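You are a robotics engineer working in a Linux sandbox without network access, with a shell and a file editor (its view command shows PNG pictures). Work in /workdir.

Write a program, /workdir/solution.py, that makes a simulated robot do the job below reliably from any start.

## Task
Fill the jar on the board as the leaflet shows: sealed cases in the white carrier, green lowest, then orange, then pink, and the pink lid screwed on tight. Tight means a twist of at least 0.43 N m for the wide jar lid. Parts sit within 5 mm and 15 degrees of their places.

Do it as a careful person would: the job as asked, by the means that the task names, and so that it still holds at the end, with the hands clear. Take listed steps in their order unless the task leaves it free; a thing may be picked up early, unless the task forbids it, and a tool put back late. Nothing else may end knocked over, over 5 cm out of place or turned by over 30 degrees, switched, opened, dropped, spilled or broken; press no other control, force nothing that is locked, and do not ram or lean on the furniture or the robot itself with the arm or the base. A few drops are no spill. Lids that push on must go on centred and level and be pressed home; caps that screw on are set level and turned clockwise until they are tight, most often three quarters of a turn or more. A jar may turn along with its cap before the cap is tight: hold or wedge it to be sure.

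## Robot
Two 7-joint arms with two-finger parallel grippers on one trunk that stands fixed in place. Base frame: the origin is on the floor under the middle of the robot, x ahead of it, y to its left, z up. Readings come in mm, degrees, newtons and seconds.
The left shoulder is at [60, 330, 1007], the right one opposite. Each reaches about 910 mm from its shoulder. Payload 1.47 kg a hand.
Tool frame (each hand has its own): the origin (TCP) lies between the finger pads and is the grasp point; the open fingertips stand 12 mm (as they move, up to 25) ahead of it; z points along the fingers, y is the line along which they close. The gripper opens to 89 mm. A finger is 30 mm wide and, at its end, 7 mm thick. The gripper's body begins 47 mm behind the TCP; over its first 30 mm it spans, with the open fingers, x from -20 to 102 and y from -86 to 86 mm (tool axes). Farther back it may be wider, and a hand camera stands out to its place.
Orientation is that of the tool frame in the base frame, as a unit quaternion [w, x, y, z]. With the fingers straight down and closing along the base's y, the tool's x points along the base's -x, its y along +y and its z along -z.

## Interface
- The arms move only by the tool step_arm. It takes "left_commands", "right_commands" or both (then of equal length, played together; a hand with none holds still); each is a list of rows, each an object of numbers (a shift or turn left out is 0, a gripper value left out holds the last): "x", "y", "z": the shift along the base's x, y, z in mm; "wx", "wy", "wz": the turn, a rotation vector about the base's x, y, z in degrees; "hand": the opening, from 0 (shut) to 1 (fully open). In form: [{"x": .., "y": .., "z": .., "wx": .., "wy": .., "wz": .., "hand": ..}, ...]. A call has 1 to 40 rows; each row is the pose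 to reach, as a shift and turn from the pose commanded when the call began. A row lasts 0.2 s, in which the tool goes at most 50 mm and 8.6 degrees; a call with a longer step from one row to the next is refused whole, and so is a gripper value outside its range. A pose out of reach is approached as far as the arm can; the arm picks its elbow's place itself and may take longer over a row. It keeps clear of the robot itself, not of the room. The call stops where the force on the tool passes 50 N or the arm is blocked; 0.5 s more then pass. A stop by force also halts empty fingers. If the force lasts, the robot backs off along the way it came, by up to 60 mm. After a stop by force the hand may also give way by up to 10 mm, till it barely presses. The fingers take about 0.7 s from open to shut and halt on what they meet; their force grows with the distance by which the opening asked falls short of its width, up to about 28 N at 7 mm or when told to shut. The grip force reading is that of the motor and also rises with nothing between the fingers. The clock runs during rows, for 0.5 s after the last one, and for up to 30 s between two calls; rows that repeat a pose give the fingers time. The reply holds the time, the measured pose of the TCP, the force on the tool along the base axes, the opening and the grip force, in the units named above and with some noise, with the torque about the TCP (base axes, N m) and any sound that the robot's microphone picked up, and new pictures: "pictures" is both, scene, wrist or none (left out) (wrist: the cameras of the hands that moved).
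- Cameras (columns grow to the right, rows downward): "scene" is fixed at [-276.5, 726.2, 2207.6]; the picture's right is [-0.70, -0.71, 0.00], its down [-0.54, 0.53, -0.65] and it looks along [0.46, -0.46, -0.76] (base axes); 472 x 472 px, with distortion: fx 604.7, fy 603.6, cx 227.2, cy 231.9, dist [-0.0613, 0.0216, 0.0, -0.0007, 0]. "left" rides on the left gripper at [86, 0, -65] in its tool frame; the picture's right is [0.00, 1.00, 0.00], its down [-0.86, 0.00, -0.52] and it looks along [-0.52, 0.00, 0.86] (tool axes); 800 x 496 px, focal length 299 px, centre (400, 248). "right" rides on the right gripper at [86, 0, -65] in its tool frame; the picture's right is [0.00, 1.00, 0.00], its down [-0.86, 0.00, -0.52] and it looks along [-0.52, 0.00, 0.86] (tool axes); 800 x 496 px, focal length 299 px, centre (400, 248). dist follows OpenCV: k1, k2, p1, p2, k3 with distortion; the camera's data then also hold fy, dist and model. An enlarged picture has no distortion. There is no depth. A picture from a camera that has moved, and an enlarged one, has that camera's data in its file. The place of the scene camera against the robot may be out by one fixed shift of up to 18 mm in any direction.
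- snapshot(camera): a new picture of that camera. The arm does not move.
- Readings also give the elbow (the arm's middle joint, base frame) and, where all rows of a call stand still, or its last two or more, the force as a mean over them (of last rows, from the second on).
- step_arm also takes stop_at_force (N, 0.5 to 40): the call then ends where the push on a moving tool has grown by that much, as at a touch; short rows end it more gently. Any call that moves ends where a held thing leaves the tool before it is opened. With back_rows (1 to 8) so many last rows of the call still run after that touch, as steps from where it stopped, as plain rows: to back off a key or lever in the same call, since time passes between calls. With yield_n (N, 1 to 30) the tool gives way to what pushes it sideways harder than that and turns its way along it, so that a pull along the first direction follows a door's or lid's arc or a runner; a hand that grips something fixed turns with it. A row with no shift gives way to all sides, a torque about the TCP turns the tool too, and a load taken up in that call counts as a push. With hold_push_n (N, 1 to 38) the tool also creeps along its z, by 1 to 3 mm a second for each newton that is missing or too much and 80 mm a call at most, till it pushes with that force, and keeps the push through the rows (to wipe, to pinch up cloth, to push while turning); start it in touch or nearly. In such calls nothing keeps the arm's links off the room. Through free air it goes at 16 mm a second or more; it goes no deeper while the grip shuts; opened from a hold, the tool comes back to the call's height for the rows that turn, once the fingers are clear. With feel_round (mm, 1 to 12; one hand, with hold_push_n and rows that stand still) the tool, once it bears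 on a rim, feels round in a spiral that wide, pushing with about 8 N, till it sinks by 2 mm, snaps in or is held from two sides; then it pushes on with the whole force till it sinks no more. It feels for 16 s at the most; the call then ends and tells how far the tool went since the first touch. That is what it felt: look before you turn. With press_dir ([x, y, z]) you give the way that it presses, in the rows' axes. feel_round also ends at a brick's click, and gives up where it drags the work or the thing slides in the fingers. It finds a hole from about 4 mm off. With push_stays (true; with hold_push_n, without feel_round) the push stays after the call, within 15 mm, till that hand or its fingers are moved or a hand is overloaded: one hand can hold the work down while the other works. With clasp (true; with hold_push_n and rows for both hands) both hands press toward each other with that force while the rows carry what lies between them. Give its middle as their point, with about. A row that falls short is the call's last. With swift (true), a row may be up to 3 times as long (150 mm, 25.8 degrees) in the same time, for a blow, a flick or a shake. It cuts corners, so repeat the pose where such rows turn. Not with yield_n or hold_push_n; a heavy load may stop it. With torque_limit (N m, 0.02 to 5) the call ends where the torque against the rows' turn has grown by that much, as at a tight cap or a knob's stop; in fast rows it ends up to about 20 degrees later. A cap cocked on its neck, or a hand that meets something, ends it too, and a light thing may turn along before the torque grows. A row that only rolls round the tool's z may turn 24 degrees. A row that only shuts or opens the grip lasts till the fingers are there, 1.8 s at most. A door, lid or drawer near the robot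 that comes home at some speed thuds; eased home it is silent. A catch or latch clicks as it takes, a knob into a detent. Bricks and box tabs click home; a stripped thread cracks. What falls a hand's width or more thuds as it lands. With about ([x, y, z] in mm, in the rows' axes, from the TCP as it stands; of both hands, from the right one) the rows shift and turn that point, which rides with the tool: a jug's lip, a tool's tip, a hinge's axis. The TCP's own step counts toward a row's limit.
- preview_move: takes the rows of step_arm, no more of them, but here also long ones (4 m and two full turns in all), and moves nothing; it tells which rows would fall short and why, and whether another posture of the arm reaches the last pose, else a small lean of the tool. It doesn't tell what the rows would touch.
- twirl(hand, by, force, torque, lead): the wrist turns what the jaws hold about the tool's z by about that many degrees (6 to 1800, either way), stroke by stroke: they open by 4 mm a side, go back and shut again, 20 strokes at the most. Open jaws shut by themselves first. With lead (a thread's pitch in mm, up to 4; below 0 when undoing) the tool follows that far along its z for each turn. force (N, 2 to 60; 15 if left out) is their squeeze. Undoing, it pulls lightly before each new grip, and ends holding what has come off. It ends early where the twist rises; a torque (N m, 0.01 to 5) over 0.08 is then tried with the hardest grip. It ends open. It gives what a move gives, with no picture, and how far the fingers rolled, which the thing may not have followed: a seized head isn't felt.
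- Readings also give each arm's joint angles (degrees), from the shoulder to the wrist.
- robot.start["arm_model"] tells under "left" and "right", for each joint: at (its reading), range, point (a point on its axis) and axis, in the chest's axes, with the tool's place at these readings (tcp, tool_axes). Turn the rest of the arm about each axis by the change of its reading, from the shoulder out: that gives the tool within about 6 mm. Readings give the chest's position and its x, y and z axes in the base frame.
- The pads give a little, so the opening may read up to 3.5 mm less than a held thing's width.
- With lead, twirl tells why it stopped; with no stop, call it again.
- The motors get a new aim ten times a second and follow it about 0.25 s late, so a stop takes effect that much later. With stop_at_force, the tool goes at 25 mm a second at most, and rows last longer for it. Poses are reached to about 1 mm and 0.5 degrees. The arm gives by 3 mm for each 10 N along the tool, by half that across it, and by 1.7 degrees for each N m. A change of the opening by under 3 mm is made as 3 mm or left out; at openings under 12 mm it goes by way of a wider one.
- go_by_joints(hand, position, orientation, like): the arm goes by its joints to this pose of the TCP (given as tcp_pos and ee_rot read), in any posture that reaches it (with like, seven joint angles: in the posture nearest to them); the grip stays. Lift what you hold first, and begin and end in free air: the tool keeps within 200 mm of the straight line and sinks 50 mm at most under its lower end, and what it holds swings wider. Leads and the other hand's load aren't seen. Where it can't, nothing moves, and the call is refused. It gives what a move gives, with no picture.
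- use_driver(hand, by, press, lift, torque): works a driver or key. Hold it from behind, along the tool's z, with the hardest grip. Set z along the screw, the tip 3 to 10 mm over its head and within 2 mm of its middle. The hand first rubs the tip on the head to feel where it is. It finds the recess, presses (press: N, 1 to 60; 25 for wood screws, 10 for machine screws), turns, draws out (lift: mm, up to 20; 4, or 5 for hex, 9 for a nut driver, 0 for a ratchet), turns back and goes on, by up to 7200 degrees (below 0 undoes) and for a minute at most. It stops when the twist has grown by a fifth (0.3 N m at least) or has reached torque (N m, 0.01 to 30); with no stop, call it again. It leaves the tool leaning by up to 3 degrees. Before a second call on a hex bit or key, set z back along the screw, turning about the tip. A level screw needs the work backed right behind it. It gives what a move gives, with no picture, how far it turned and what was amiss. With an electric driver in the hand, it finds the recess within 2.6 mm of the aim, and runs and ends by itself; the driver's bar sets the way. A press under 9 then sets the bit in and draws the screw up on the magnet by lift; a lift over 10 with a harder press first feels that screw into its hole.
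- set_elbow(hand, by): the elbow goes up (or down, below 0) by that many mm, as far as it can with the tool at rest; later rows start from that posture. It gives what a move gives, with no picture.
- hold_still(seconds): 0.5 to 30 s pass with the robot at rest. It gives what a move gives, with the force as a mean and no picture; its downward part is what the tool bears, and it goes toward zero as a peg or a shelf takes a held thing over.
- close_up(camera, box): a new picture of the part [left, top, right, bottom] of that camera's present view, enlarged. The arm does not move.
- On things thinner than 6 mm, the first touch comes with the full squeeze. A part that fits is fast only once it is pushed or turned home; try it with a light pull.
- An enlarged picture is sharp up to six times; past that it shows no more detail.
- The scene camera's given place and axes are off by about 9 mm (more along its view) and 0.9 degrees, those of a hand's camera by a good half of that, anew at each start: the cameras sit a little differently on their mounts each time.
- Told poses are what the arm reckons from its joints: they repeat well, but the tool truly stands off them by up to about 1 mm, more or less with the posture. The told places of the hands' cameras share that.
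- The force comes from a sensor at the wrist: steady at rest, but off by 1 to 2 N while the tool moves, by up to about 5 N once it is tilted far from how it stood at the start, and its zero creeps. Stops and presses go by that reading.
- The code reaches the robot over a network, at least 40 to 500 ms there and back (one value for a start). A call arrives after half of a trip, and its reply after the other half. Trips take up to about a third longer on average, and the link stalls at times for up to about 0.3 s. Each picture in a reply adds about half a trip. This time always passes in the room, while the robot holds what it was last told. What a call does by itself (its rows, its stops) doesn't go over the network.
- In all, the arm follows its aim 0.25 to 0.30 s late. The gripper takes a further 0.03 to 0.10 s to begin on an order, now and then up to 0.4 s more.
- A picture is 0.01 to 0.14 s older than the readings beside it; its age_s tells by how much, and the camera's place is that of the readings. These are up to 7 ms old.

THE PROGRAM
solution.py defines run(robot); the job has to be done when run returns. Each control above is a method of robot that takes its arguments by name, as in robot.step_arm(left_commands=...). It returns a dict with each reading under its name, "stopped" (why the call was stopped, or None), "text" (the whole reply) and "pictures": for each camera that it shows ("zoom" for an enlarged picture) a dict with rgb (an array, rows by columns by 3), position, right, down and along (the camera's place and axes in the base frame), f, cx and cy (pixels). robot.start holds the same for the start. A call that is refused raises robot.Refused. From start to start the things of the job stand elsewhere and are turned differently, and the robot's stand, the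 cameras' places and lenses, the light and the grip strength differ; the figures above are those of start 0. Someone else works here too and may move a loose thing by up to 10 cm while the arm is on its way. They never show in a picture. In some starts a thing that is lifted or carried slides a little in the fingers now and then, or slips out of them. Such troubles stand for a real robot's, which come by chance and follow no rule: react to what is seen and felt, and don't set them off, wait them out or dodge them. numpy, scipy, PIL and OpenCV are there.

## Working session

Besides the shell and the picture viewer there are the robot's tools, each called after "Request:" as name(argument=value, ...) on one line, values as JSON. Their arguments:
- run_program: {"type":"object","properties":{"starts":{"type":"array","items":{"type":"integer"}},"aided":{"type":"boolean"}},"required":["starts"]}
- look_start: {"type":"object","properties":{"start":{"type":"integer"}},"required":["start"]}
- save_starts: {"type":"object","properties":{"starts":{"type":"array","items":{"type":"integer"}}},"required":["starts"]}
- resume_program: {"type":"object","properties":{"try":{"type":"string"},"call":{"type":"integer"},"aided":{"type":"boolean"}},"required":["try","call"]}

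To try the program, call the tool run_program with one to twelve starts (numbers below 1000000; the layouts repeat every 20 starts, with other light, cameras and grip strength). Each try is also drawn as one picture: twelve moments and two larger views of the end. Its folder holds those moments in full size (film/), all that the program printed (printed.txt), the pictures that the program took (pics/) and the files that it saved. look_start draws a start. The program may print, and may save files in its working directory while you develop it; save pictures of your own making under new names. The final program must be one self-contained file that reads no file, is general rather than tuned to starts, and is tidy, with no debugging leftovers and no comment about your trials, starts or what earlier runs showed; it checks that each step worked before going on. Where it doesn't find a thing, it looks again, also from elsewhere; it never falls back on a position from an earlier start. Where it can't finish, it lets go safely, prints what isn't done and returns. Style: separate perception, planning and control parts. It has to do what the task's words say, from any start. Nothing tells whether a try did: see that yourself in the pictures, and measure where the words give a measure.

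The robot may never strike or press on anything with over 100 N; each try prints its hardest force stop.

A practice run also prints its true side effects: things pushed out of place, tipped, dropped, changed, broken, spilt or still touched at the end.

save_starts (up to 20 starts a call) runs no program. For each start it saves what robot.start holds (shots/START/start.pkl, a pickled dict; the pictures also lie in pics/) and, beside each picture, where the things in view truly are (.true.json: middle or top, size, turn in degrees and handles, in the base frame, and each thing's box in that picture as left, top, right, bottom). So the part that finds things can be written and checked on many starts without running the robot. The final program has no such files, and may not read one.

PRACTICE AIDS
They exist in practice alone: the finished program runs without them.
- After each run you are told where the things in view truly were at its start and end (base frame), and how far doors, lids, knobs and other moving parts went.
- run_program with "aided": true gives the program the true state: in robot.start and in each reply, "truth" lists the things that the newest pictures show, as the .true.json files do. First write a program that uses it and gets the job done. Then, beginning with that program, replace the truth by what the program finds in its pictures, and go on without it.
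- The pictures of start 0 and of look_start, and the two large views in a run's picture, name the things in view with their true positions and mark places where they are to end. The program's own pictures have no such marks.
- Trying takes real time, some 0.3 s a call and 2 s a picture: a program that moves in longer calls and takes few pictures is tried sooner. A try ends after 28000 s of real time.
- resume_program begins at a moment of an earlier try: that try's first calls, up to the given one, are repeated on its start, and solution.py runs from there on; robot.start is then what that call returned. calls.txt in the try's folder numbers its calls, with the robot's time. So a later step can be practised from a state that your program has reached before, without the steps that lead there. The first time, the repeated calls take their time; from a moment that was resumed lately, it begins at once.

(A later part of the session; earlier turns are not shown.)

```bash
cd /workdir; cat src/d_calib.py src/e_models.py src/f_find.py
```

```text
# =====================================================================================
# Perception: where a hand's camera truly sits
# =====================================================================================

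NOMINAL_MOUNT = Pose([86.3, 0.0, -64.8], turn([0, -31.15, 0]) @ turn([0, 0, 90]))

# Edges of a fully open finger as its camera sees them, in the tool frame: ends, points, way out.
FINGER_EDGES = (
    ((8.0, 44.7, 11.3), (-11.0, 44.7, 11.3), 12, (0, -1, 0.3)),
    ((-15.0, 44.53, 6.0), (-15.0, 44.52, -22.0), 16, (-0.3, -1, 0)),
    ((15.15, 51.85, 9.0), (15.15, 51.88, 1.6), 8, (0.3, 1, 0)),
    ((7.65, 58.4, -1.0), (7.65, 58.49, -17.5), 12, (0.3, 1, 0)),
    ((14.45, 48.0, 11.12), (14.45, 50.8, 11.12), 4, (1, 0, 1)),
)


def measure_mount(pictures):
    """The camera's pose in the tool frame, from the outline of the open fingers in its pictures."""
    views = [View(picture, NOMINAL_MOUNT) for picture in pictures]
    outline = joined(line(np.multiply(a, mirror), np.multiply(b, mirror), count, np.multiply(out, mirror), BRIGHTER)
                     for mirror in ((1, 1, 1), (1, -1, 1)) for a, b, count, out in FINGER_EDGES)
    normals = project_outline(views[0], Pose(), outline)[1]
    shift = np.zeros(3)
    for across, along, step, gap in ((18, 40, 1.5, 4), (2, 3, 0.5, 2)):
        shifts = shift + grid(span(across, step), span(across, step), span(along, 1.5 * step)) @ NOMINAL_MOUNT.R.T
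        pixels = views[0].project(outline.points + shifts[:, None])
        score = 0
        for view in views:
            grey = cv2.GaussianBlur(view.log.mean(2), (0, 0), 1.0)
            rise = sample(grey, pixels + gap * normals) - sample(grey, pixels - gap * normals)
            score = score + np.clip(rise, -0.7, 0.7).mean(1)
        shift = shifts[np.argmax(score)]
    fit = fit_outline(views, lambda view, pose: outline, Pose(shift), [6, 6, 8, 1.2, 1.2, 1.2],
                      [1.5, 1.0, 0.7, 0.5], faint=0.15, tolerance=0.2)
    return Fit(fit.pose.inverse() * NOMINAL_MOUNT, fit.support)
# =====================================================================================
# Perception: how the parts look
# =====================================================================================

# Colour as (log red/green, log blue/green), less that of the board in the same light.
CHROMA = {"green": (-1.1, -0.3), "orange": (0.52, -0.72), "pink": (0.68, 0.6),
          "lid": (0.12, 0.35), "white": (-0.17, 0.27)}
TO_CHROMA = np.array([[1.0, -1.0, 0.0], [0.0, -1.0, 1.0]])


def away_from(colour):
    """The change of log colour at the edge of a thing of this colour, whatever the shade."""
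    return -unit(np.array(CHROMA[colour]) @ TO_CHROMA)


def silhouette(solid, view, pose, spacing, contrast):
    pixels = view.project(pose.apply(solid.corners))
    ring = cv2.convexHull(pixels.astype(np.float32), returnPoints=False)[:, 0]
    ring = np.r_[ring, ring[:1]]
    run = np.r_[0, np.cumsum(np.linalg.norm(np.diff(pixels[ring], axis=0), axis=1))]
    middle = solid.corners.mean(0)
    count = int(np.clip(run[-1] / (spacing * view.scale(pose.apply(middle))), 4, 200))
    at = (np.arange(count) + 0.5) * run[-1] / count
    k = np.clip(np.searchsorted(run, at) - 1, 0, len(ring) - 2)
    a, b = solid.corners[ring[k]], solid.corners[ring[k + 1]]
    points = a + (b - a) * ((at - run[k]) / (run[k + 1] - run[k] + 1e-9))[:, None]
    return Outline(points, unit(b - a), unit(points - middle), np.ones((count, 1)) * contrast)


def polygon(corners, count, contrast=ANY):
    """The sides of a flat polygon, short of its corners."""
    corners = np.asarray(corners, float)
    return joined(line(a + 0.15 * (b - a), b - 0.15 * (b - a), count, unit((a + b) / 2 - corners.mean(0)), contrast)
                  for a, b in zip(corners, np.roll(corners, 1, axis=0)))


@dataclass
class Model:
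    """The look of a part: (solid, spacing, contrast) bodies and (outline, facing) marks on them."""
    bodies: list
    marks: list = field(default_factory=list)
    faint: float = 0.04

    def fit(self, views, pose, freedom, reaches=(2.5, 1.8, 1.2, 0.8)):
        blur = 1.0 / views[0].scale(pose.p)
        return fit_outline(views, self.outline, pose, freedom, reaches, self.faint, max(0.4, 0.65 * blur))

    def outline(self, view, pose):
        """The edges that the view should show."""
        eye = pose.local(view.camera.p)
        pieces = [silhouette(solid, view, pose, spacing, contrast) for solid, spacing, contrast in self.bodies]
        pieces += [mark[(unit(eye - mark.points) * facing).sum(1) > 0.25] for mark, facing in self.marks]
        outline = joined(pieces)
        if len(self.bodies) > 1:
            for solid, _, _ in self.bodies:
                outline = outline[~solid.hides(outline.points, eye, -0.3)]
        for solid, where in view.screens:
            points = where.local(pose.apply(outline.points))
            outline = outline[~solid.hides(points, where.local(view.camera.p), 1.0)]
        return outline


SEAL_TOP = np.array([[5.9, -5.1, 9.1], [15.5, -5.1, 9.1], [15.5, 5.1, 9.1], [5.9, 5.1, 9.1]])
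SEAL_SIDE = np.array([[17.2, -5.1, -5.8], [17.2, -5.1, 6.7], [17.2, 5.1, 6.7], [17.2, 5.1, -5.8]])


def case_model(colour):
    off_seal = unit(-away_from(colour) - 0.6 * BRIGHTER)
    return Model([(CASE_BODY, 2.0, away_from(colour))],
                 [(polygon(SEAL_TOP, 5, off_seal), UP), (polygon(SEAL_SIDE, 3, off_seal), heading(0))], faint=0.06)


OFF_WHITE = unit(away_from("white") - 0.35 * BRIGHTER)
CARRIER_MODEL = Model(
    [(CARRIER_DISC, 5.0, OFF_WHITE), (CARRIER_POST, 4.0, ANY), (CARRIER_KNOB, 2.0, ANY)]
    + [(pin, 4.0, OFF_WHITE) for pin in CARRIER_PINS],
    [(polygon(CARRIER_POST.corners[3:], 5), UP)], faint=0.025)
LID_MODEL = Model([(LID_CAP, 4.0, away_from("lid"))])
MODELS = {"carrier": CARRIER_MODEL, "lid": LID_MODEL, **{colour: case_model(colour) for colour in LAYERS}}

BOARD_EDGES = polygon([[BOARD_X[i], BOARD_Y[j], 0] for i, j in ((0, 0), (1, 0), (1, 1), (0, 1))], 24,
                      unit([0.4, 0.4, -0.8]))
JAR_MODEL = Model([(JAR_FOOT, 5.0, away_from("white"))] + [(chock, 3.0, BRIGHTER) for chock in CHOCKS])


def jar_outline(view, pose):
    """Foot, chocks and those stretches of the rim that the thread does not cross."""
    eye = unit(pose.local(view.camera.p)[:2])
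    outer = circle(JAR_MOUTH + 2, JAR_HEIGHT, 90, away_from("white"))
    inner = circle(JAR_MOUTH, JAR_HEIGHT, 90, -away_from("white"))
    rim = outer[outer.outward[:, :2] @ eye < -0.1] + inner[inner.outward[:, :2] @ eye > 0.7]
    return Model(JAR_MODEL.bodies, [(rim, UP)]).outline(view, pose)
# =====================================================================================
# Perception: finding the parts
# =====================================================================================


def hidden(view, points):
    """Which points lie outside the picture or behind the hand."""
    flat = points.reshape(-1, 3)
    out = ~view.shows(view.project(flat))
    for solid, where in view.screens:
        pixels = view.project(where.apply(solid.corners))
        mask = np.zeros(view.rgb.shape[:2], np.uint8)
        cv2.fillConvexPoly(mask, cv2.convexHull(np.clip(pixels, -1e4, 1e4).astype(np.int32)), 1)
        out |= sample(cv2.dilate(mask, np.ones((5, 5))), view.project(flat)) > 0
    return out.reshape(points.shape[:-1])


def sweep(views, outline, z, xs, ys):
    """How well a flat outline at height z matches the pictures at each place of a grid."""
    step = xs[1] - xs[0]
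    cells = np.round(outline.points[:, :2] / step).astype(int)
    pad = np.abs(cells).max(0)
    gx, gy = (np.arange(-p, len(a) + p) * step + a[0] for a, p in zip((xs, ys), pad))
    plane = grid(gx, gy, [z]).reshape(len(gx), len(gy), 3)
    normals = outline.tangents[:, 1::-1] * [1, -1]
    normals = normals * np.sign((normals * outline.outward[:, :2]).sum(1))[:, None]
    score = np.zeros((len(xs), len(ys)), np.float32)
    for view in views:
        top = cv2.GaussianBlur(sample(view.log, view.project(plane)), (0, 0), 0.8)
        seen = ndimage.binary_erosion(~hidden(view, plane), iterations=2)
        slopes = np.concatenate(np.gradient(top, axis=(0, 1)), axis=2) * seen[..., None]
        for (i, j), normal, contrast in zip(cells + pad, normals, outline.contrast):
            direction = np.outer(normal, contrast).ravel().astype(np.float32)
            score += np.tanh(slopes[i:i + len(xs), j:j + len(ys)] @ direction / 0.025)
    return score / (len(cells) * len(views))


def peaks(score, xs, ys, count, apart):
    size = int(apart / (xs[1] - xs[0]))
    spots = np.argwhere(score == ndimage.maximum_filter(score, size))
    spots = sorted(spots, key=lambda ij: -score[tuple(ij)])[:count]
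    return [(score[i, j], xs[i], ys[j]) for i, j in spots]


def find_board(views, heights=np.arange(737.0, 790.0, 8.0)):
    """The board's frame, from its edges, the chocks and the jar's foot."""
    chocks = joined(polygon(chock.corners[[1, 3, 7, 5]], 3, BRIGHTER) for chock in CHOCKS)
    pattern = BOARD_EDGES + chocks + polygon(JAR_FOOT.corners[8:], 3, away_from("white"))
    xs, ys = np.arange(300.0, 850.0, 4.0), np.arange(-300.0, 300.0, 4.0)
    _, x, y, z = max(peaks(sweep(views, pattern, z, xs, ys), xs, ys, 1, 40)[0] + (z,) for z in heights)
    return fit_outline(views, lambda view, pose: BOARD_EDGES + JAR_MODEL.outline(view, pose),
                       Pose([x, y, z]), [10, 10, 10, 0, 0, 3], [8, 6, 4, 3, 2], tolerance=1.2)


def fit_jar(views, pose, freedom=(3, 3, 2, 0, 0, 1)):
    return fit_outline(views, jar_outline, pose, freedom, [3, 2, 1.2, 0.8], faint=0.03, tolerance=0.5)


def chroma(view):
    return view.log @ TO_CHROMA.T.astype(np.float32) - view.board_chroma.astype(np.float32)


def board_chroma(view, board):
    """The colour of the bare board as this camera sees it."""
    points = board.apply(grid(np.arange(*BOARD_X, 6.0), np.arange(*BOARD_Y, 6.0), [0]))
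    return np.median(sample(view.log, view.project(points[~hidden(view, points)])), axis=0) @ TO_CHROMA.T


def colour_mask(view, colour):
    u, v = np.moveaxis(cv2.GaussianBlur(chroma(view), (0, 0), 0.7), 2, 0)
    tint = u + 0.4 * v  # the same in warm and in cool light
    return {"green": tint < -0.5,
            "orange": (u > 0.27) & (v < 0.1 - 0.6 * u) & (u > -0.4 * v),
            "pink": (tint > 0.5) & (v > 0.15),
            "lid": (tint > 0.13) & (tint < 0.45) & (v > 0.1 + 0.3 * u)}[colour]


def blobs(view, colour, z, areas):
    """Convex hulls of the patches of a colour whose size (mm², at height z) lies within `areas`."""
    size = max(1, int(1.5 * view.scale(view.on_level(view.size / 2, z)))) | 1
    mask = cv2.morphologyEx(colour_mask(view, colour).astype(np.uint8), cv2.MORPH_OPEN, np.ones((size, size)))
    mask = cv2.morphologyEx(mask, cv2.MORPH_CLOSE, np.ones((size + 2, size + 2)))
    found = []
    for contour in cv2.findContours(mask, cv2.RETR_EXTERNAL, cv2.CHAIN_APPROX_SIMPLE)[0]:
        hull = cv2.convexHull(contour)[:, 0].astype(float)
        middle = view.on_level((hull.min(0) + hull.max(0)) / 2, z)
        slant = view.camera.local(middle)[2] / np.linalg.norm(middle - view.camera.p)
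        if areas[0] < cv2.contourArea(hull.astype(np.float32)) * slant / view.scale(middle) ** 2 < areas[1]:
            found.append((hull, middle))
    return found


def leanings(tilts):
    """Turns that lean the z axis by each of the tilts, toward all sides."""
    return np.array([turn(tilt * heading(side)) for tilt in tilts
                     for side in np.linspace(0, 360, max(1, round(26 * np.sin(np.radians(tilt)))), endpoint=False)])


CASE_TURNS = np.array([lean @ turn([0, 0, yaw]) for lean in leanings([0, 13, 26, 40, 90, 154, 167, 180])
                       for yaw in range(0, 360, 10)])
LID_TURNS = leanings([0, 6, 12, 18])


def match_hull(view, hull, middle, solid, turns):
    """For each turn of a solid, where it best fills a patch's hull, and by how much (mm) it misses."""
    ray = unit(middle - view.camera.p)
    across = unit(np.cross(view.camera.R[:, 1], ray))
    axes = np.c_[across, np.cross(ray, across), ray]
    ways = heading(np.arange(0, 360, 15.0))[:, :2]
    seen = view.rays(hull) @ axes
    reach = (seen[:, :2] / seen[:, 2:] @ ways.T).max(0) + 0.5 / view.f
    distance = np.linalg.norm(middle - view.camera.p)
    corners = (solid.corners @ turns.transpose(0, 2, 1) @ axes).astype(np.float32)
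    model = (corners[..., :2] / (distance + corners[..., 2:]) @ ways.T.astype(np.float32)).max(1)
    design = np.concatenate([np.broadcast_to(ways, model.shape + (2,)), model[..., None]], axis=2)
    normal = design.transpose(0, 2, 1)
    answer = np.linalg.solve(normal @ design, (normal @ reach)[..., None])
    miss = np.sqrt((((design @ answer)[..., 0] - reach) ** 2).mean(1)) * distance
    answer = answer[..., 0]
    places = view.camera.p + np.c_[answer[:, :2], np.ones(len(turns))] @ axes.T * distance / answer[:, 2:]
    return places, miss


def seal_match(view, colour, places, turns):
    """For each pose of a case: paleness where its seals would be, less that beside them."""
    paleness = np.clip(1 - chroma(view) @ np.float32(CHROMA[colour]) / np.sum(np.square(CHROMA[colour])), 0, 1)
    score = np.zeros(len(turns))
    for corners, facing in ((SEAL_TOP, UP), (SEAL_SIDE, heading(0))):
        middle = corners.mean(0)
        on = middle + 0.6 * (np.r_[corners, [middle]] - middle)
        beside = np.concatenate([middle + 0.3 * (corners - middle) + [0, side, 0] for side in (-8, 8)])
        values = sample(paleness, view.project(places[:, None] + np.r_[on, beside] @ turns.transpose(0, 2, 1)))
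        shown = (unit(view.camera.p - places) * (turns @ facing)).sum(1)
        score += (values[:, :len(on)].mean(1) - values[:, len(on):].mean(1) - 0.25) * np.clip(2 * shown - 0.2, 0, 1)
    return score


def find_cases(view, colour, z, wanted, ledge, turns=CASE_TURNS):
    """The cases of a colour in one picture.

    `wanted` picks the patches by their place, and `ledge` tells where a case has something to lean on.
    """
    tilts = np.degrees(np.arccos(np.clip(turns[:, 2, 2], -1, 1)))
    found = []
    for hull, middle in blobs(view, colour, z, (450, 2300)):
        if not wanted(middle) or not view.shows(hull).all():
            continue
        places, miss = match_hull(view, hull, middle, CASE_BODY, turns)
        cost = miss - 1.5 * seal_match(view, colour, places, turns)
        fits = []
        for low, high in ((-1, 1), (1, 45), (1, 45), (45, 135), (135, 181)):
            costs = np.where((tilts > low) & (tilts < high), cost, np.inf)
            best = np.argmin(costs)
            if np.isfinite(costs[best]):
                sway = 3 if high == 1 else 12
                fits.append(MODELS[colour].fit([view], Pose(places[best], turns[best]), (4, 4, 6, sway, sway, 10)))
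                cost[(turns * turns[best]).sum((1, 2)) > 1 + 2 * np.cos(np.radians(12))] = np.inf

        def merit(fit):
            askew = abs(wrap(fit.pose.tilt, 90)) > 8
            return (fit.support + 0.35 * sealed(view, colour, fit.pose) - 0.05 * (fit.pose.tilt > 45)
                    - askew * (0.02 if ledge(fit.pose.p) else 0.15))

        found.append(max(fits, key=merit))
    return found


def sealed(view, colour, pose):
    return seal_match(view, colour, pose.p[None], pose.R[None])[0]


def edge_score(view, outline, pose, reach=1.0):
    """Share of an outline that has an edge of the picture close by."""
    pixels, normals = project_outline(view, pose, outline)
    scale = view.scale(pose.p)
    strength = find_edges(view, pixels, normals, outline.contrast, max(reach * scale, 1.0), max(scale, 1.0))[1]
    return float(np.mean(view.shows(pixels) * strength / (strength + 0.04))) if len(outline) else 0.0


def find_carrier(views, z, xs, ys, wanted):
    """The upright carrier, by its disc and then its pins and post."""
    disc = circle(50.5, 0, 48, OFF_WHITE)
    disc_model = Model(CARRIER_MODEL.bodies[:1])
    fits = [Fit(Pose(), 0.0)]
    spots = [(x, y) for _, x, y in peaks(sweep(views, disc, z + 3, xs, ys), xs, ys, 8, 40) if wanted([x, y, z])]
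    for x, y in spots[:3]:
        place = fit_outline(views, disc_model.outline, Pose([x, y, z]), [4, 4, 4, 0, 0, 0], [4, 3, 2],
                            faint=0.04, tolerance=1.0).pose.p
        pose = max((Pose.level(place, yaw) for yaw in range(0, 120, 3)),
                   key=lambda at: sum(edge_score(view, CARRIER_MODEL.outline(view, at), at) for view in views))
        fits.append(CARRIER_MODEL.fit(views, pose, (4, 4, 3, 0, 0, 5)))
    return max(fits, key=lambda fit: fit.support)


def find_lid(view, z, wanted):
    """The lid, lying on or near the height z."""
    fits = [Fit(Pose(), 0.0)]
    for hull, middle in blobs(view, "lid", z + LID_SKIRT, (5000, 18000)):
        if wanted(middle):
            places, miss = match_hull(view, hull, middle - LID_SKIRT * UP, LID_CAP, LID_TURNS)
            best = np.argmin(miss)
            for pose in (Pose(places[best], LID_TURNS[best]), Pose(middle - LID_SKIRT * UP)):
                fits.append(LID_MODEL.fit([view], pose, (10, 10, 8, 6, 6, 0), (8, 5, 3, 2, 1.2, 0.8)))
    return max(fits, key=lambda fit: fit.support)
```

```bash
cd /workdir; cat src/g_scene.py src/h_reach.py src/i_plan.py
```

```text
# =====================================================================================
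# Perception: what lies where
# =====================================================================================

SURE = 0.4  # the support from which a fit is believed
UPRIGHT_TURNS = CASE_TURNS[CASE_TURNS[:, 2, 2] > 0.5]


@dataclass(eq=False)
class Thing:
    kind: str  # "carrier", "lid" or the colour of a case
    pose: Pose

    @property
    def name(self):
        return self.kind + " case" * (self.kind in LAYERS)

    @property
    def part(self):
        return PARTS[self.kind]

    @property
    def middle(self):
        return self.pose.apply(self.part.middle * UP)

    @property
    def solids(self):
        return [(solid, self.pose) for solid in self.part.solids]


class Scene:
    """The board, the things that lie about and those that are in the jar."""

    def __init__(self, board):
        self.board = board
        self.loose = []
        self.carrier = None  # once it is in the jar
        self.packed = {}     # (layer, bay) -> pose of the case in the carrier's frame
        self.margin = 35.0   # how far off the board things are looked for

    def missing(self, kind):
        """How many things of a kind have yet to go into the jar or onto it."""
        if kind in LAYERS:
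            return len(BAY_ANGLES) - sum(LAYERS[layer] == kind for layer, _ in self.packed)
        return int(kind == "lid" or self.carrier is None)

    def lying(self, kind):
        return [thing for thing in self.loose if thing.kind == kind]

    def forget(self, thing):
        self.loose = [other for other in self.loose if other is not thing]

    def seat(self, layer, bay):
        return self.carrier.pose * case_seat(layer, bay)

    def load(self, thing):
        """The solids of the cases that a thing carries."""
        return [(CASE_BODY, thing.pose * pose) for pose in self.packed.values() if thing.kind == "carrier"]

    def crooked(self, mm, degrees):
        """The places, as (layer, bay), whose cases are off their seats by more than this."""
        return [place for place, pose in self.packed.items() if not pose.near(case_seat(*place), mm, degrees)]

    def off_board(self, points):
        """How far points lie outside the board's edges, seen from above."""
        local = self.board.local(points)[..., :2]
        return np.maximum([BOARD_X[0], BOARD_Y[0]] - local, local - [BOARD_X[1], BOARD_Y[1]]).max(-1)

    def rested(self, thing, eye):
        """The pose slid along the line of sight till the thing lies on the board or the table."""
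        pose = thing.pose.levelled() if thing.pose.tilt < (5 if thing.kind == "lid" else 12) else thing.pose
        ray = (pose.p - eye) / (pose.p - eye)[2]
        for _ in range(2):
            points = pose.apply(thing.part.solids[0].corners)
            on_board = self.off_board(points) < (-6 if pose.tilt > 1 else -0.3 * thing.part.radius)
            pose = pose.shifted(ray * (self.board.p[2] - BOARD_THICKNESS * ~on_board - points[:, 2]).max())
        return pose

    def spot(self, view, kind, within):
        """Fits of the loose things of a kind that a picture shows no farther off than `within`."""
        z, eye = self.board.p[2], view.camera.p

        def wanted(point):
            point = np.asarray(point)
            ring = point + 0.5 * PARTS[kind].radius * heading(np.arange(0, 360, 45.0))
            return (self.off_board(point) < self.margin and np.linalg.norm((point - eye)[:2]) < within
                    and not JAR_BODY.hides(self.board.local([point]), self.board.local(eye), 0)[0]
                    and not hidden(view, ring).any())

        if kind == "carrier":
            xs, ys = (np.arange(low - self.margin, high + self.margin, 3.0) + origin
                      for (low, high), origin in zip((BOARD_X, BOARD_Y), self.board.p))
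            return [find_carrier([view], z, xs, ys, wanted)]
        if kind == "lid":
            return [find_lid(view, z, wanted)]
        close = view.scale(view.on_level(view.size / 2, z)) > 1.05
        return find_cases(view, kind, z + CASE_HEIGHT / 2, wanted, lambda point: -4 < self.off_board(point) < 25,
                          CASE_TURNS if close else UPRIGHT_TURNS)

    def update(self, view, within=np.inf, kinds=PARTS):
        """Take in a picture: what it shows replaces what was known of the same things."""
        for kind in filter(self.missing, kinds):
            fits = sorted(self.spot(view, kind, within), key=lambda fit: -fit.support)
            seen = [Thing(kind, fit.pose) for fit in fits if fit.support > SURE]
            for thing in seen:
                thing.pose = self.rested(thing, view.camera.p)
            unseen = [old for old in self.lying(kind)
                      if all(np.linalg.norm(old.pose.p - new.pose.p) > old.part.radius for new in seen)]
            self.loose = [thing for thing in self.loose if thing.kind != kind] + (seen + unseen)[:self.missing(kind)]

    def seated(self, view, carrier, layer, bay):
        """The fit, in the carrier's frame, of the case that a picture shows on or near a seat."""
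        others = [(CASE_BODY, carrier.pose * pose) for place, pose in self.packed.items()
                  if place[0] == layer and place[1] != bay]
        view = view.behind(carrier.solids + others).within(carrier.pose)
        fits = [MODELS[LAYERS[layer]].fit([view], case_seat(layer, bay) * Pose.level([0, 0, 0], yaw),
                                          (3, 3, 1, 3, 3, 6), (4, 2.5, 1.8, 1.2, 0.8)) for yaw in span(30, 10)]
        return max(fits, key=lambda fit: fit.support)
# =====================================================================================
# Planning: what an arm can reach
# =====================================================================================


class Chain:
    """The kinematics of one arm, with its elbow kept up."""

    SEED = np.array([30.0, 0, 0, 110, 0, 60, 0])
    SPARE = np.array([6.0, 6, 6, 6, 6, 6, 12])  # kept from the joints' limits

    def __init__(self, model, chest):
        self.at = np.array(model["at"], float)
        self.range = np.array(model["range"], float)
        self.points = chest.apply(model["point"])
        self.axes = unit(model["axis"]) @ chest.R.T
        self.tool = chest * Pose(model["tcp"], Rotation.from_matrix(np.transpose(model["tool_axes"])).as_matrix())
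        self.shoulder = self.points[1]
        self.stretch = np.linalg.norm(np.diff(self.points[[1, 3, 5]], axis=0), axis=1).sum() - 12
        self.wrist = self.tool.local(self.points[5])

    def forward(self, joints):
        """The tool's pose, and a point on each joint's axis and that axis."""
        frame, points, axes = Pose(), [], []
        for point, axis, R in zip(self.points, self.axes, turn(self.axes * (joints - self.at)[:, None])):
            points.append(frame.apply(point))
            axes.append(frame.R @ axis)
            frame = frame * Pose(point - R @ point, R)
        return frame * self.tool, np.array(points), np.array(axes)

    def solve(self, pose):
        """Joint angles that reach a pose with something to spare, or None."""
        shoulder = pose.local(self.shoulder)
        nearest = np.hypot(np.hypot(*shoulder[:2]) - np.hypot(*self.wrist[:2]), shoulder[2] - self.wrist[2])
        if nearest > self.stretch:
            return None
        joints = self.SEED.copy()
        for _ in range(30):
            tool, points, axes = self.forward(joints)
            step = tool.step_to(pose)
            error = np.r_[step[:3] / 300, np.radians(step[3:]), -np.radians(joints[2])]
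            if np.abs(error).max() < 3e-4:
                joints[6] = wrap(joints[6])
                inside = np.all((joints > self.range[:, 0] + self.SPARE) & (joints < self.range[:, 1] - self.SPARE))
                return joints if inside and np.linalg.norm(points[5] - self.shoulder) < self.stretch else None
            jacobian = np.vstack([np.cross(axes, tool.p - points).T / 300, axes.T, np.eye(7)[2]])
            change = np.linalg.solve(jacobian.T @ jacobian + 1e-4 * np.eye(7), jacobian.T @ error)
            joints += np.degrees(change) * min(1.0, 0.4 / np.abs(change[:6]).max())
        return None

    def leaned_in(self, pose, pivot, most):
        """The pose, leaned about a pivot toward the shoulder no more than is needed to reach it, or None."""
        axis = unit(np.cross(UP, self.shoulder - pivot))
        for lean in np.arange(0, most + 1, 2.0):
            R = turn(lean * axis)
            leaned = Pose(pivot + R @ (pose.p - pivot), R @ pose.R)
            if self.solve(leaned) is not None:
                return leaned
        return None
# =====================================================================================
# Planning: grips and moves
# =====================================================================================

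SIDES = {"left": 1, "right": -1}
STAND_OFF = 30.0      # from where the fingers go straight at a thing
HOVER = 165.0         # height of the TCP over the board in travel
RELEASE = 76.0        # lowest height of the TCP over a bay: below it the fingers' links meet the jar's rim
GRIP_INSET = 4.0      # the fingers hold a case this far behind its middle, to pass the carrier's pins

# The fittings of the workplace, in the board's frame: leaflet stand, stock jar, tray and wall.
KEEP_OUT = [Solid(np.r_[grid((85, 300), (-550, -122), [-11]), grid((182, 300), (-550, -122), [257])]),
            spindle([(46, -11), (46, 122)], 16, (168, -58, 0)),
            box((88, 215), (268, 445), (-11, 7)),
            box((-600, 600), (-900, -540), (-11, 900))]


def grip_at(part, tip, camera_side, pitch=0.0):
    """The tool in a part's frame: fingertips at `tip`, pitched about the line along which they close."""
    R = turn([0, 0, camera_side + 180]) @ DOWN @ turn([0, pitch, 0])
    return Pose(tip, R).backed(fingertip(part.width))


def slant(tool):
    """The angle between the fingers and straight down."""
    return 180.0 - tool.tilt


# Grips with which a case can go into a bay, best first, and those that only serve to lay it better.
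BAY_GRIPS = [grip_at(CASE, [-GRIP_INSET, 0, CASE_HEIGHT / 2 - depth], side, pitch)
             for pitch in (0, 5, -5) for side in (0, 180) for depth in (10, 7)]
CASE_GRIPS = [grip_at(CASE, [0, 0, 0], side, pitch).backed(back)
              for back in (1, 4, 7) for side in range(0, 360, 90) for pitch in range(-180, 180, 15)]
CASE_SIDEWAYS = [turn(90 * heading(side)) for side in range(0, 360, 90)]
KNOB_GRIPS = {kind: [grip_at(PARTS[kind], height * UP, side) for side in range(0, 360, 15)]
              for kind, height in (("carrier", CARRIER_HEIGHT - 17), ("lid", LID_SKIRT + 7))}
# The tool with its nearly shut fingertips on the top of a case, to turn it where it can't be gripped.
PRESS_OPENING = 12.5
PRESSES = [Pose(CASE_HEIGHT / 2 * UP, turn([0, 0, side]) @ DOWN).backed(fingertip(PRESS_OPENING)) for side in (180, 0)]


@dataclass
class Move:
    """An arm takes a thing with a grip and brings it to a pose."""
    arm: str
    thing: Thing
    grip: Pose
    goal: Pose
    bay: int = None


@functools.lru_cache(maxsize=None)
def hand_wires(opening):
    return np.concatenate([solid.wires() for solid in finger_solids(opening)] + [solid.wires(10) for solid in HAND_BODY])


class Planner:
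    def __init__(self, scene, chains):
        self.scene, self.chains = scene, chains
        self.failed = []  # (arm, pose of the tool) that could not be reached in spite of the plan
        self.columns = [(spindle([(65, -400), (65, 60)], 12), Pose(chain.shoulder)) for chain in chains.values()]

    def clear(self, tools, points, margin, but=None):
        """Whether points that ride with the tool keep clear of everything in all these poses."""
        obstacles = [(solid, self.scene.board) for solid in [TABLE, BOARD_SLAB, JAR_BODY] + CHOCKS + KEEP_OUT]
        obstacles += self.columns + [pair for thing in self.scene.loose if thing is not but for pair in thing.solids]
        cloud = np.concatenate([tool.apply(points) for tool in tools])
        return not any(solid.touches(where.local(cloud), margin) for solid, where in obstacles)

    def hover(self, arm, part, grip, pose, most_lean=14):
        """The upright tool over a part's pose, high enough to carry the part over the jar, or None."""
        tool, hang = pose * grip, grip.local(part.wires)[:, 2].max()
        upright = Pose(tool.backed(-fingertip(part.width)).p, Pose(R=tool.R @ DOWN).levelled().R @ DOWN)
        upright = upright.at_height(self.scene.board.p[2] + max(HOVER, JAR_HEIGHT + 18 + hang))
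        return self.chains[arm].leaned_in(upright, upright.backed(-hang).p, most_lean)

    def reaches(self, arm, tool, hover):
        """Whether the arm reaches both poses without unwinding its wrist between them."""
        if hover is None:
            return False
        low, high = self.chains[arm].solve(tool), self.chains[arm].solve(hover)
        return low is not None and abs(low[6] - high[6]) < 90

    def has_room(self, thing, tool, margin):
        """Whether the open fingers can go straight at a thing till the tool has this pose."""
        return self.clear(tool.backed(STAND_OFF).way_to(tool, 3), hand_wires(thing.part.opening), margin, but=thing)

    def can_take(self, arm, thing, grip, pose, margin=2.5):
        """Whether the arm can take the thing from this pose with this grip, or leave it there."""
        tool = pose * grip
        if slant(tool) > 62 or any(name == arm and tool.near(other, 30, 20) for name, other in self.failed):
            return False
        if not self.has_room(thing, tool, margin):
            return False
        hover = self.hover(arm, thing.part, grip, pose)
        points = np.r_[hand_wires(thing.part.opening), grip.local(thing.part.wires)]
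        return (self.reaches(arm, tool, hover)
                and self.clear([hover] + hover.way_to(tool.backed(STAND_OFF), 5), points, margin, but=thing))

    def over_mouth(self, arm, part, grip, seat):
        """The tool when the part is just above the jar's rim, straight over its seat."""
        bottom = self.scene.board.p[2] + JAR_HEIGHT + 5
        above = seat.at_height(bottom - part.wires[:, 2].min())
        return self.chains[arm].leaned_in(above * grip, above.at_height(bottom).p, 6) or above * grip

    def in_bay(self, grip, seat):
        """The tool when it lets a case go: at its seat, or as near as the jar's mouth allows."""
        tool = seat.shifted(0.7 * UP) * grip
        return tool.at_height(max(tool.p[2], self.scene.board.p[2] + RELEASE))

    def can_fill(self, arm, grip, seat):
        return self.reaches(arm, self.in_bay(grip, seat), self.hover(arm, CASE, grip, seat, 10))

    def suits_bay(self, grip):
        """Whether a case that is held like this can go in without the fingers meeting the carrier."""
        tip = grip.backed(-fingertip(CASE_WIDTH)).p
        return slant(grip) < 8 and abs(tip[0] + GRIP_INSET + 0.5) < 3 and tip[2] < CASE_HEIGHT / 2 - 3.5

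    def packing(self, cases, poses, bays, arms, layer):
        """A move that takes one of the cases from its pose straight into one of the bays, or None."""
        fills = functools.lru_cache(None)(lambda arm, grip, bay: self.can_fill(arm, grip, self.scene.seat(layer, bay)))
        for grips, margin in ((BAY_GRIPS[:4], 5.0), (BAY_GRIPS, 2.5)):
            for arm, grip, (case, pose) in itertools.product(arms, grips, zip(cases, poses)):
                open_bays = [bay for bay in bays if fills(arm, grip, bay)]
                if open_bays and self.can_take(arm, case, grip, pose, margin):
                    return Move(arm, case, grip, self.scene.seat(layer, open_bays[0]), open_bays[0])
        return None

    def free_spots(self, thing):
        """Places on the board with room round them for the thing, those in front of the jar first."""
        room = thing.part.radius + 12
        spots = grid(np.arange(BOARD_X[0] + room, BOARD_X[1] - room, 20), span(BOARD_Y[1] - room - 10, 20), [0])
        disc = grid(span(room, 6), span(room, 6), [6])
        disc = disc[np.linalg.norm(disc[:, :2], axis=1) <= room]
        for spot in sorted(spots, key=lambda spot: np.linalg.norm(spot - [-140, 0, 0])):
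            place = self.scene.board.apply(spot)
            if np.linalg.norm(spot) > JAR_RADIUS + 65 and self.clear([Pose(place)], disc, 3, but=thing):
                yield place

    def rests(self, arm, thing, grip, turns, spots=4):
        """Poses on free spots of the board in which the arm can leave the thing, turned by one of the turns."""
        for place in itertools.islice(self.free_spots(thing), spots):
            for R, yaw in itertools.product(turns, range(0, 360, 30)):
                pose = Pose(place, turn([0, 0, yaw]) @ R)
                pose = pose.shifted(-(thing.part.solids[0].corners @ R.T)[:, 2].min() * UP)
                if self.can_take(arm, thing, grip, pose):
                    yield pose

    def relaying(self, case, pose, bays, arms, layer):
        """A move that lays a case so that it can be packed, or on its side if it lies on its top, or None."""
        upturned = pose.tilt > 125
        turns = CASE_SIDEWAYS if upturned else [np.eye(3)]
        worst = {grip: max(slant(pose * grip), min(slant(Pose(R=R) * grip) for R in turns)) for grip in CASE_GRIPS}
        for grip, arm in itertools.product(sorted(CASE_GRIPS, key=lambda grip: round(worst[grip] / 10)), arms):
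            if worst[grip] < 62 and self.can_take(arm, case, grip, pose):
                onward = self.relaying if upturned else lambda *args: self.packing([args[0]], [args[1]], *args[2:])
                for rest in self.rests(arm, case, grip, turns):
                    if onward(case, rest, bays, arms, layer):
                        return Move(arm, case, grip, rest)
        return None

    def case_move(self, cases, layer, arms):
        bays = [bay for bay in range(len(BAY_ANGLES)) if (layer, bay) not in self.scene.packed]
        move = self.packing(cases, [case.pose for case in cases], bays, arms, layer)
        for case in cases:
            move = move or self.relaying(case, case.pose, bays, arms, layer)
        return move

    def knob_move(self, thing, goals, arms):
        """A move that brings the carrier or the lid by its knob to one of the goals, or None."""
        for most_lean, arm in itertools.product((0, 6), arms):
            homeward = unit((self.chains[arm].shoulder - thing.pose.p) * [1, 1, 0])
            for grip in sorted(KNOB_GRIPS[thing.kind], key=lambda grip: -(thing.pose * grip).R[:, 0] @ homeward):
                if self.can_take(arm, thing, grip, thing.pose, 4.0):
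                    for goal in sorted(goals, key=lambda goal: abs(wrap(goal.yaw - thing.pose.yaw))):
                        if self.reaches(arm, goal * grip, self.hover(arm, thing.part, grip, goal, most_lean)):
                            return Move(arm, thing, grip, goal)
        return None

    def pressing(self, carrier, pose, place, arms):
        """An arm, and the tool's poses over a crooked case, on it and when it has been set right; or None."""
        seat, lying = case_seat(*place), self.scene.packed[place]
        error = wrap(lying.yaw - seat.yaw)
        for arm, press in itertools.product(arms, PRESSES):
            start = pose * Pose.level(lying.at_height(seat.p[2]).p, seat.yaw + error / 2) * press
            end = pose * Pose.level(seat.p, seat.yaw - error / 2) * press
            hover = self.chains[arm].leaned_in(start.at_height(self.scene.board.p[2] + HOVER), start.p, 0)
            if (self.reaches(arm, start, hover) and self.reaches(arm, end, hover)
                    and self.clear([start, end] + start.way_to(hover, 4), hand_wires(13), 3.0, but=carrier)):
                return arm, hover, start, end
        return None

    def route(self, arm, joints, goal, points):
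        """Poses with their joint angles by which the arm gets to a goal through free air, or None."""
        chain = self.chains[arm]
        start, end = chain.forward(joints)[0], chain.solve(goal)
        if end is None:
            return None

        def free(a, b):
            return self.clear([chain.forward(a + (b - a) * t)[0] for t in np.linspace(0, 1, 25)[1:-1]], points, 5.0)

        if free(joints, end):
            return [(goal, end)]
        for back, rise in ((60, 40), (120, 100), (200, 200)):
            middle = chain.solve(goal.shifted((start.p - goal.p) / 2 + [-back, 0, rise]))
            if middle is not None:
                for roll in ((joints[6] + end[6]) / 2, joints[6], end[6]):
                    via = np.r_[middle[:6], roll]
                    if free(joints, via) and free(via, end):
                        return [(chain.forward(via)[0], via), (goal, end)]
        return None
```

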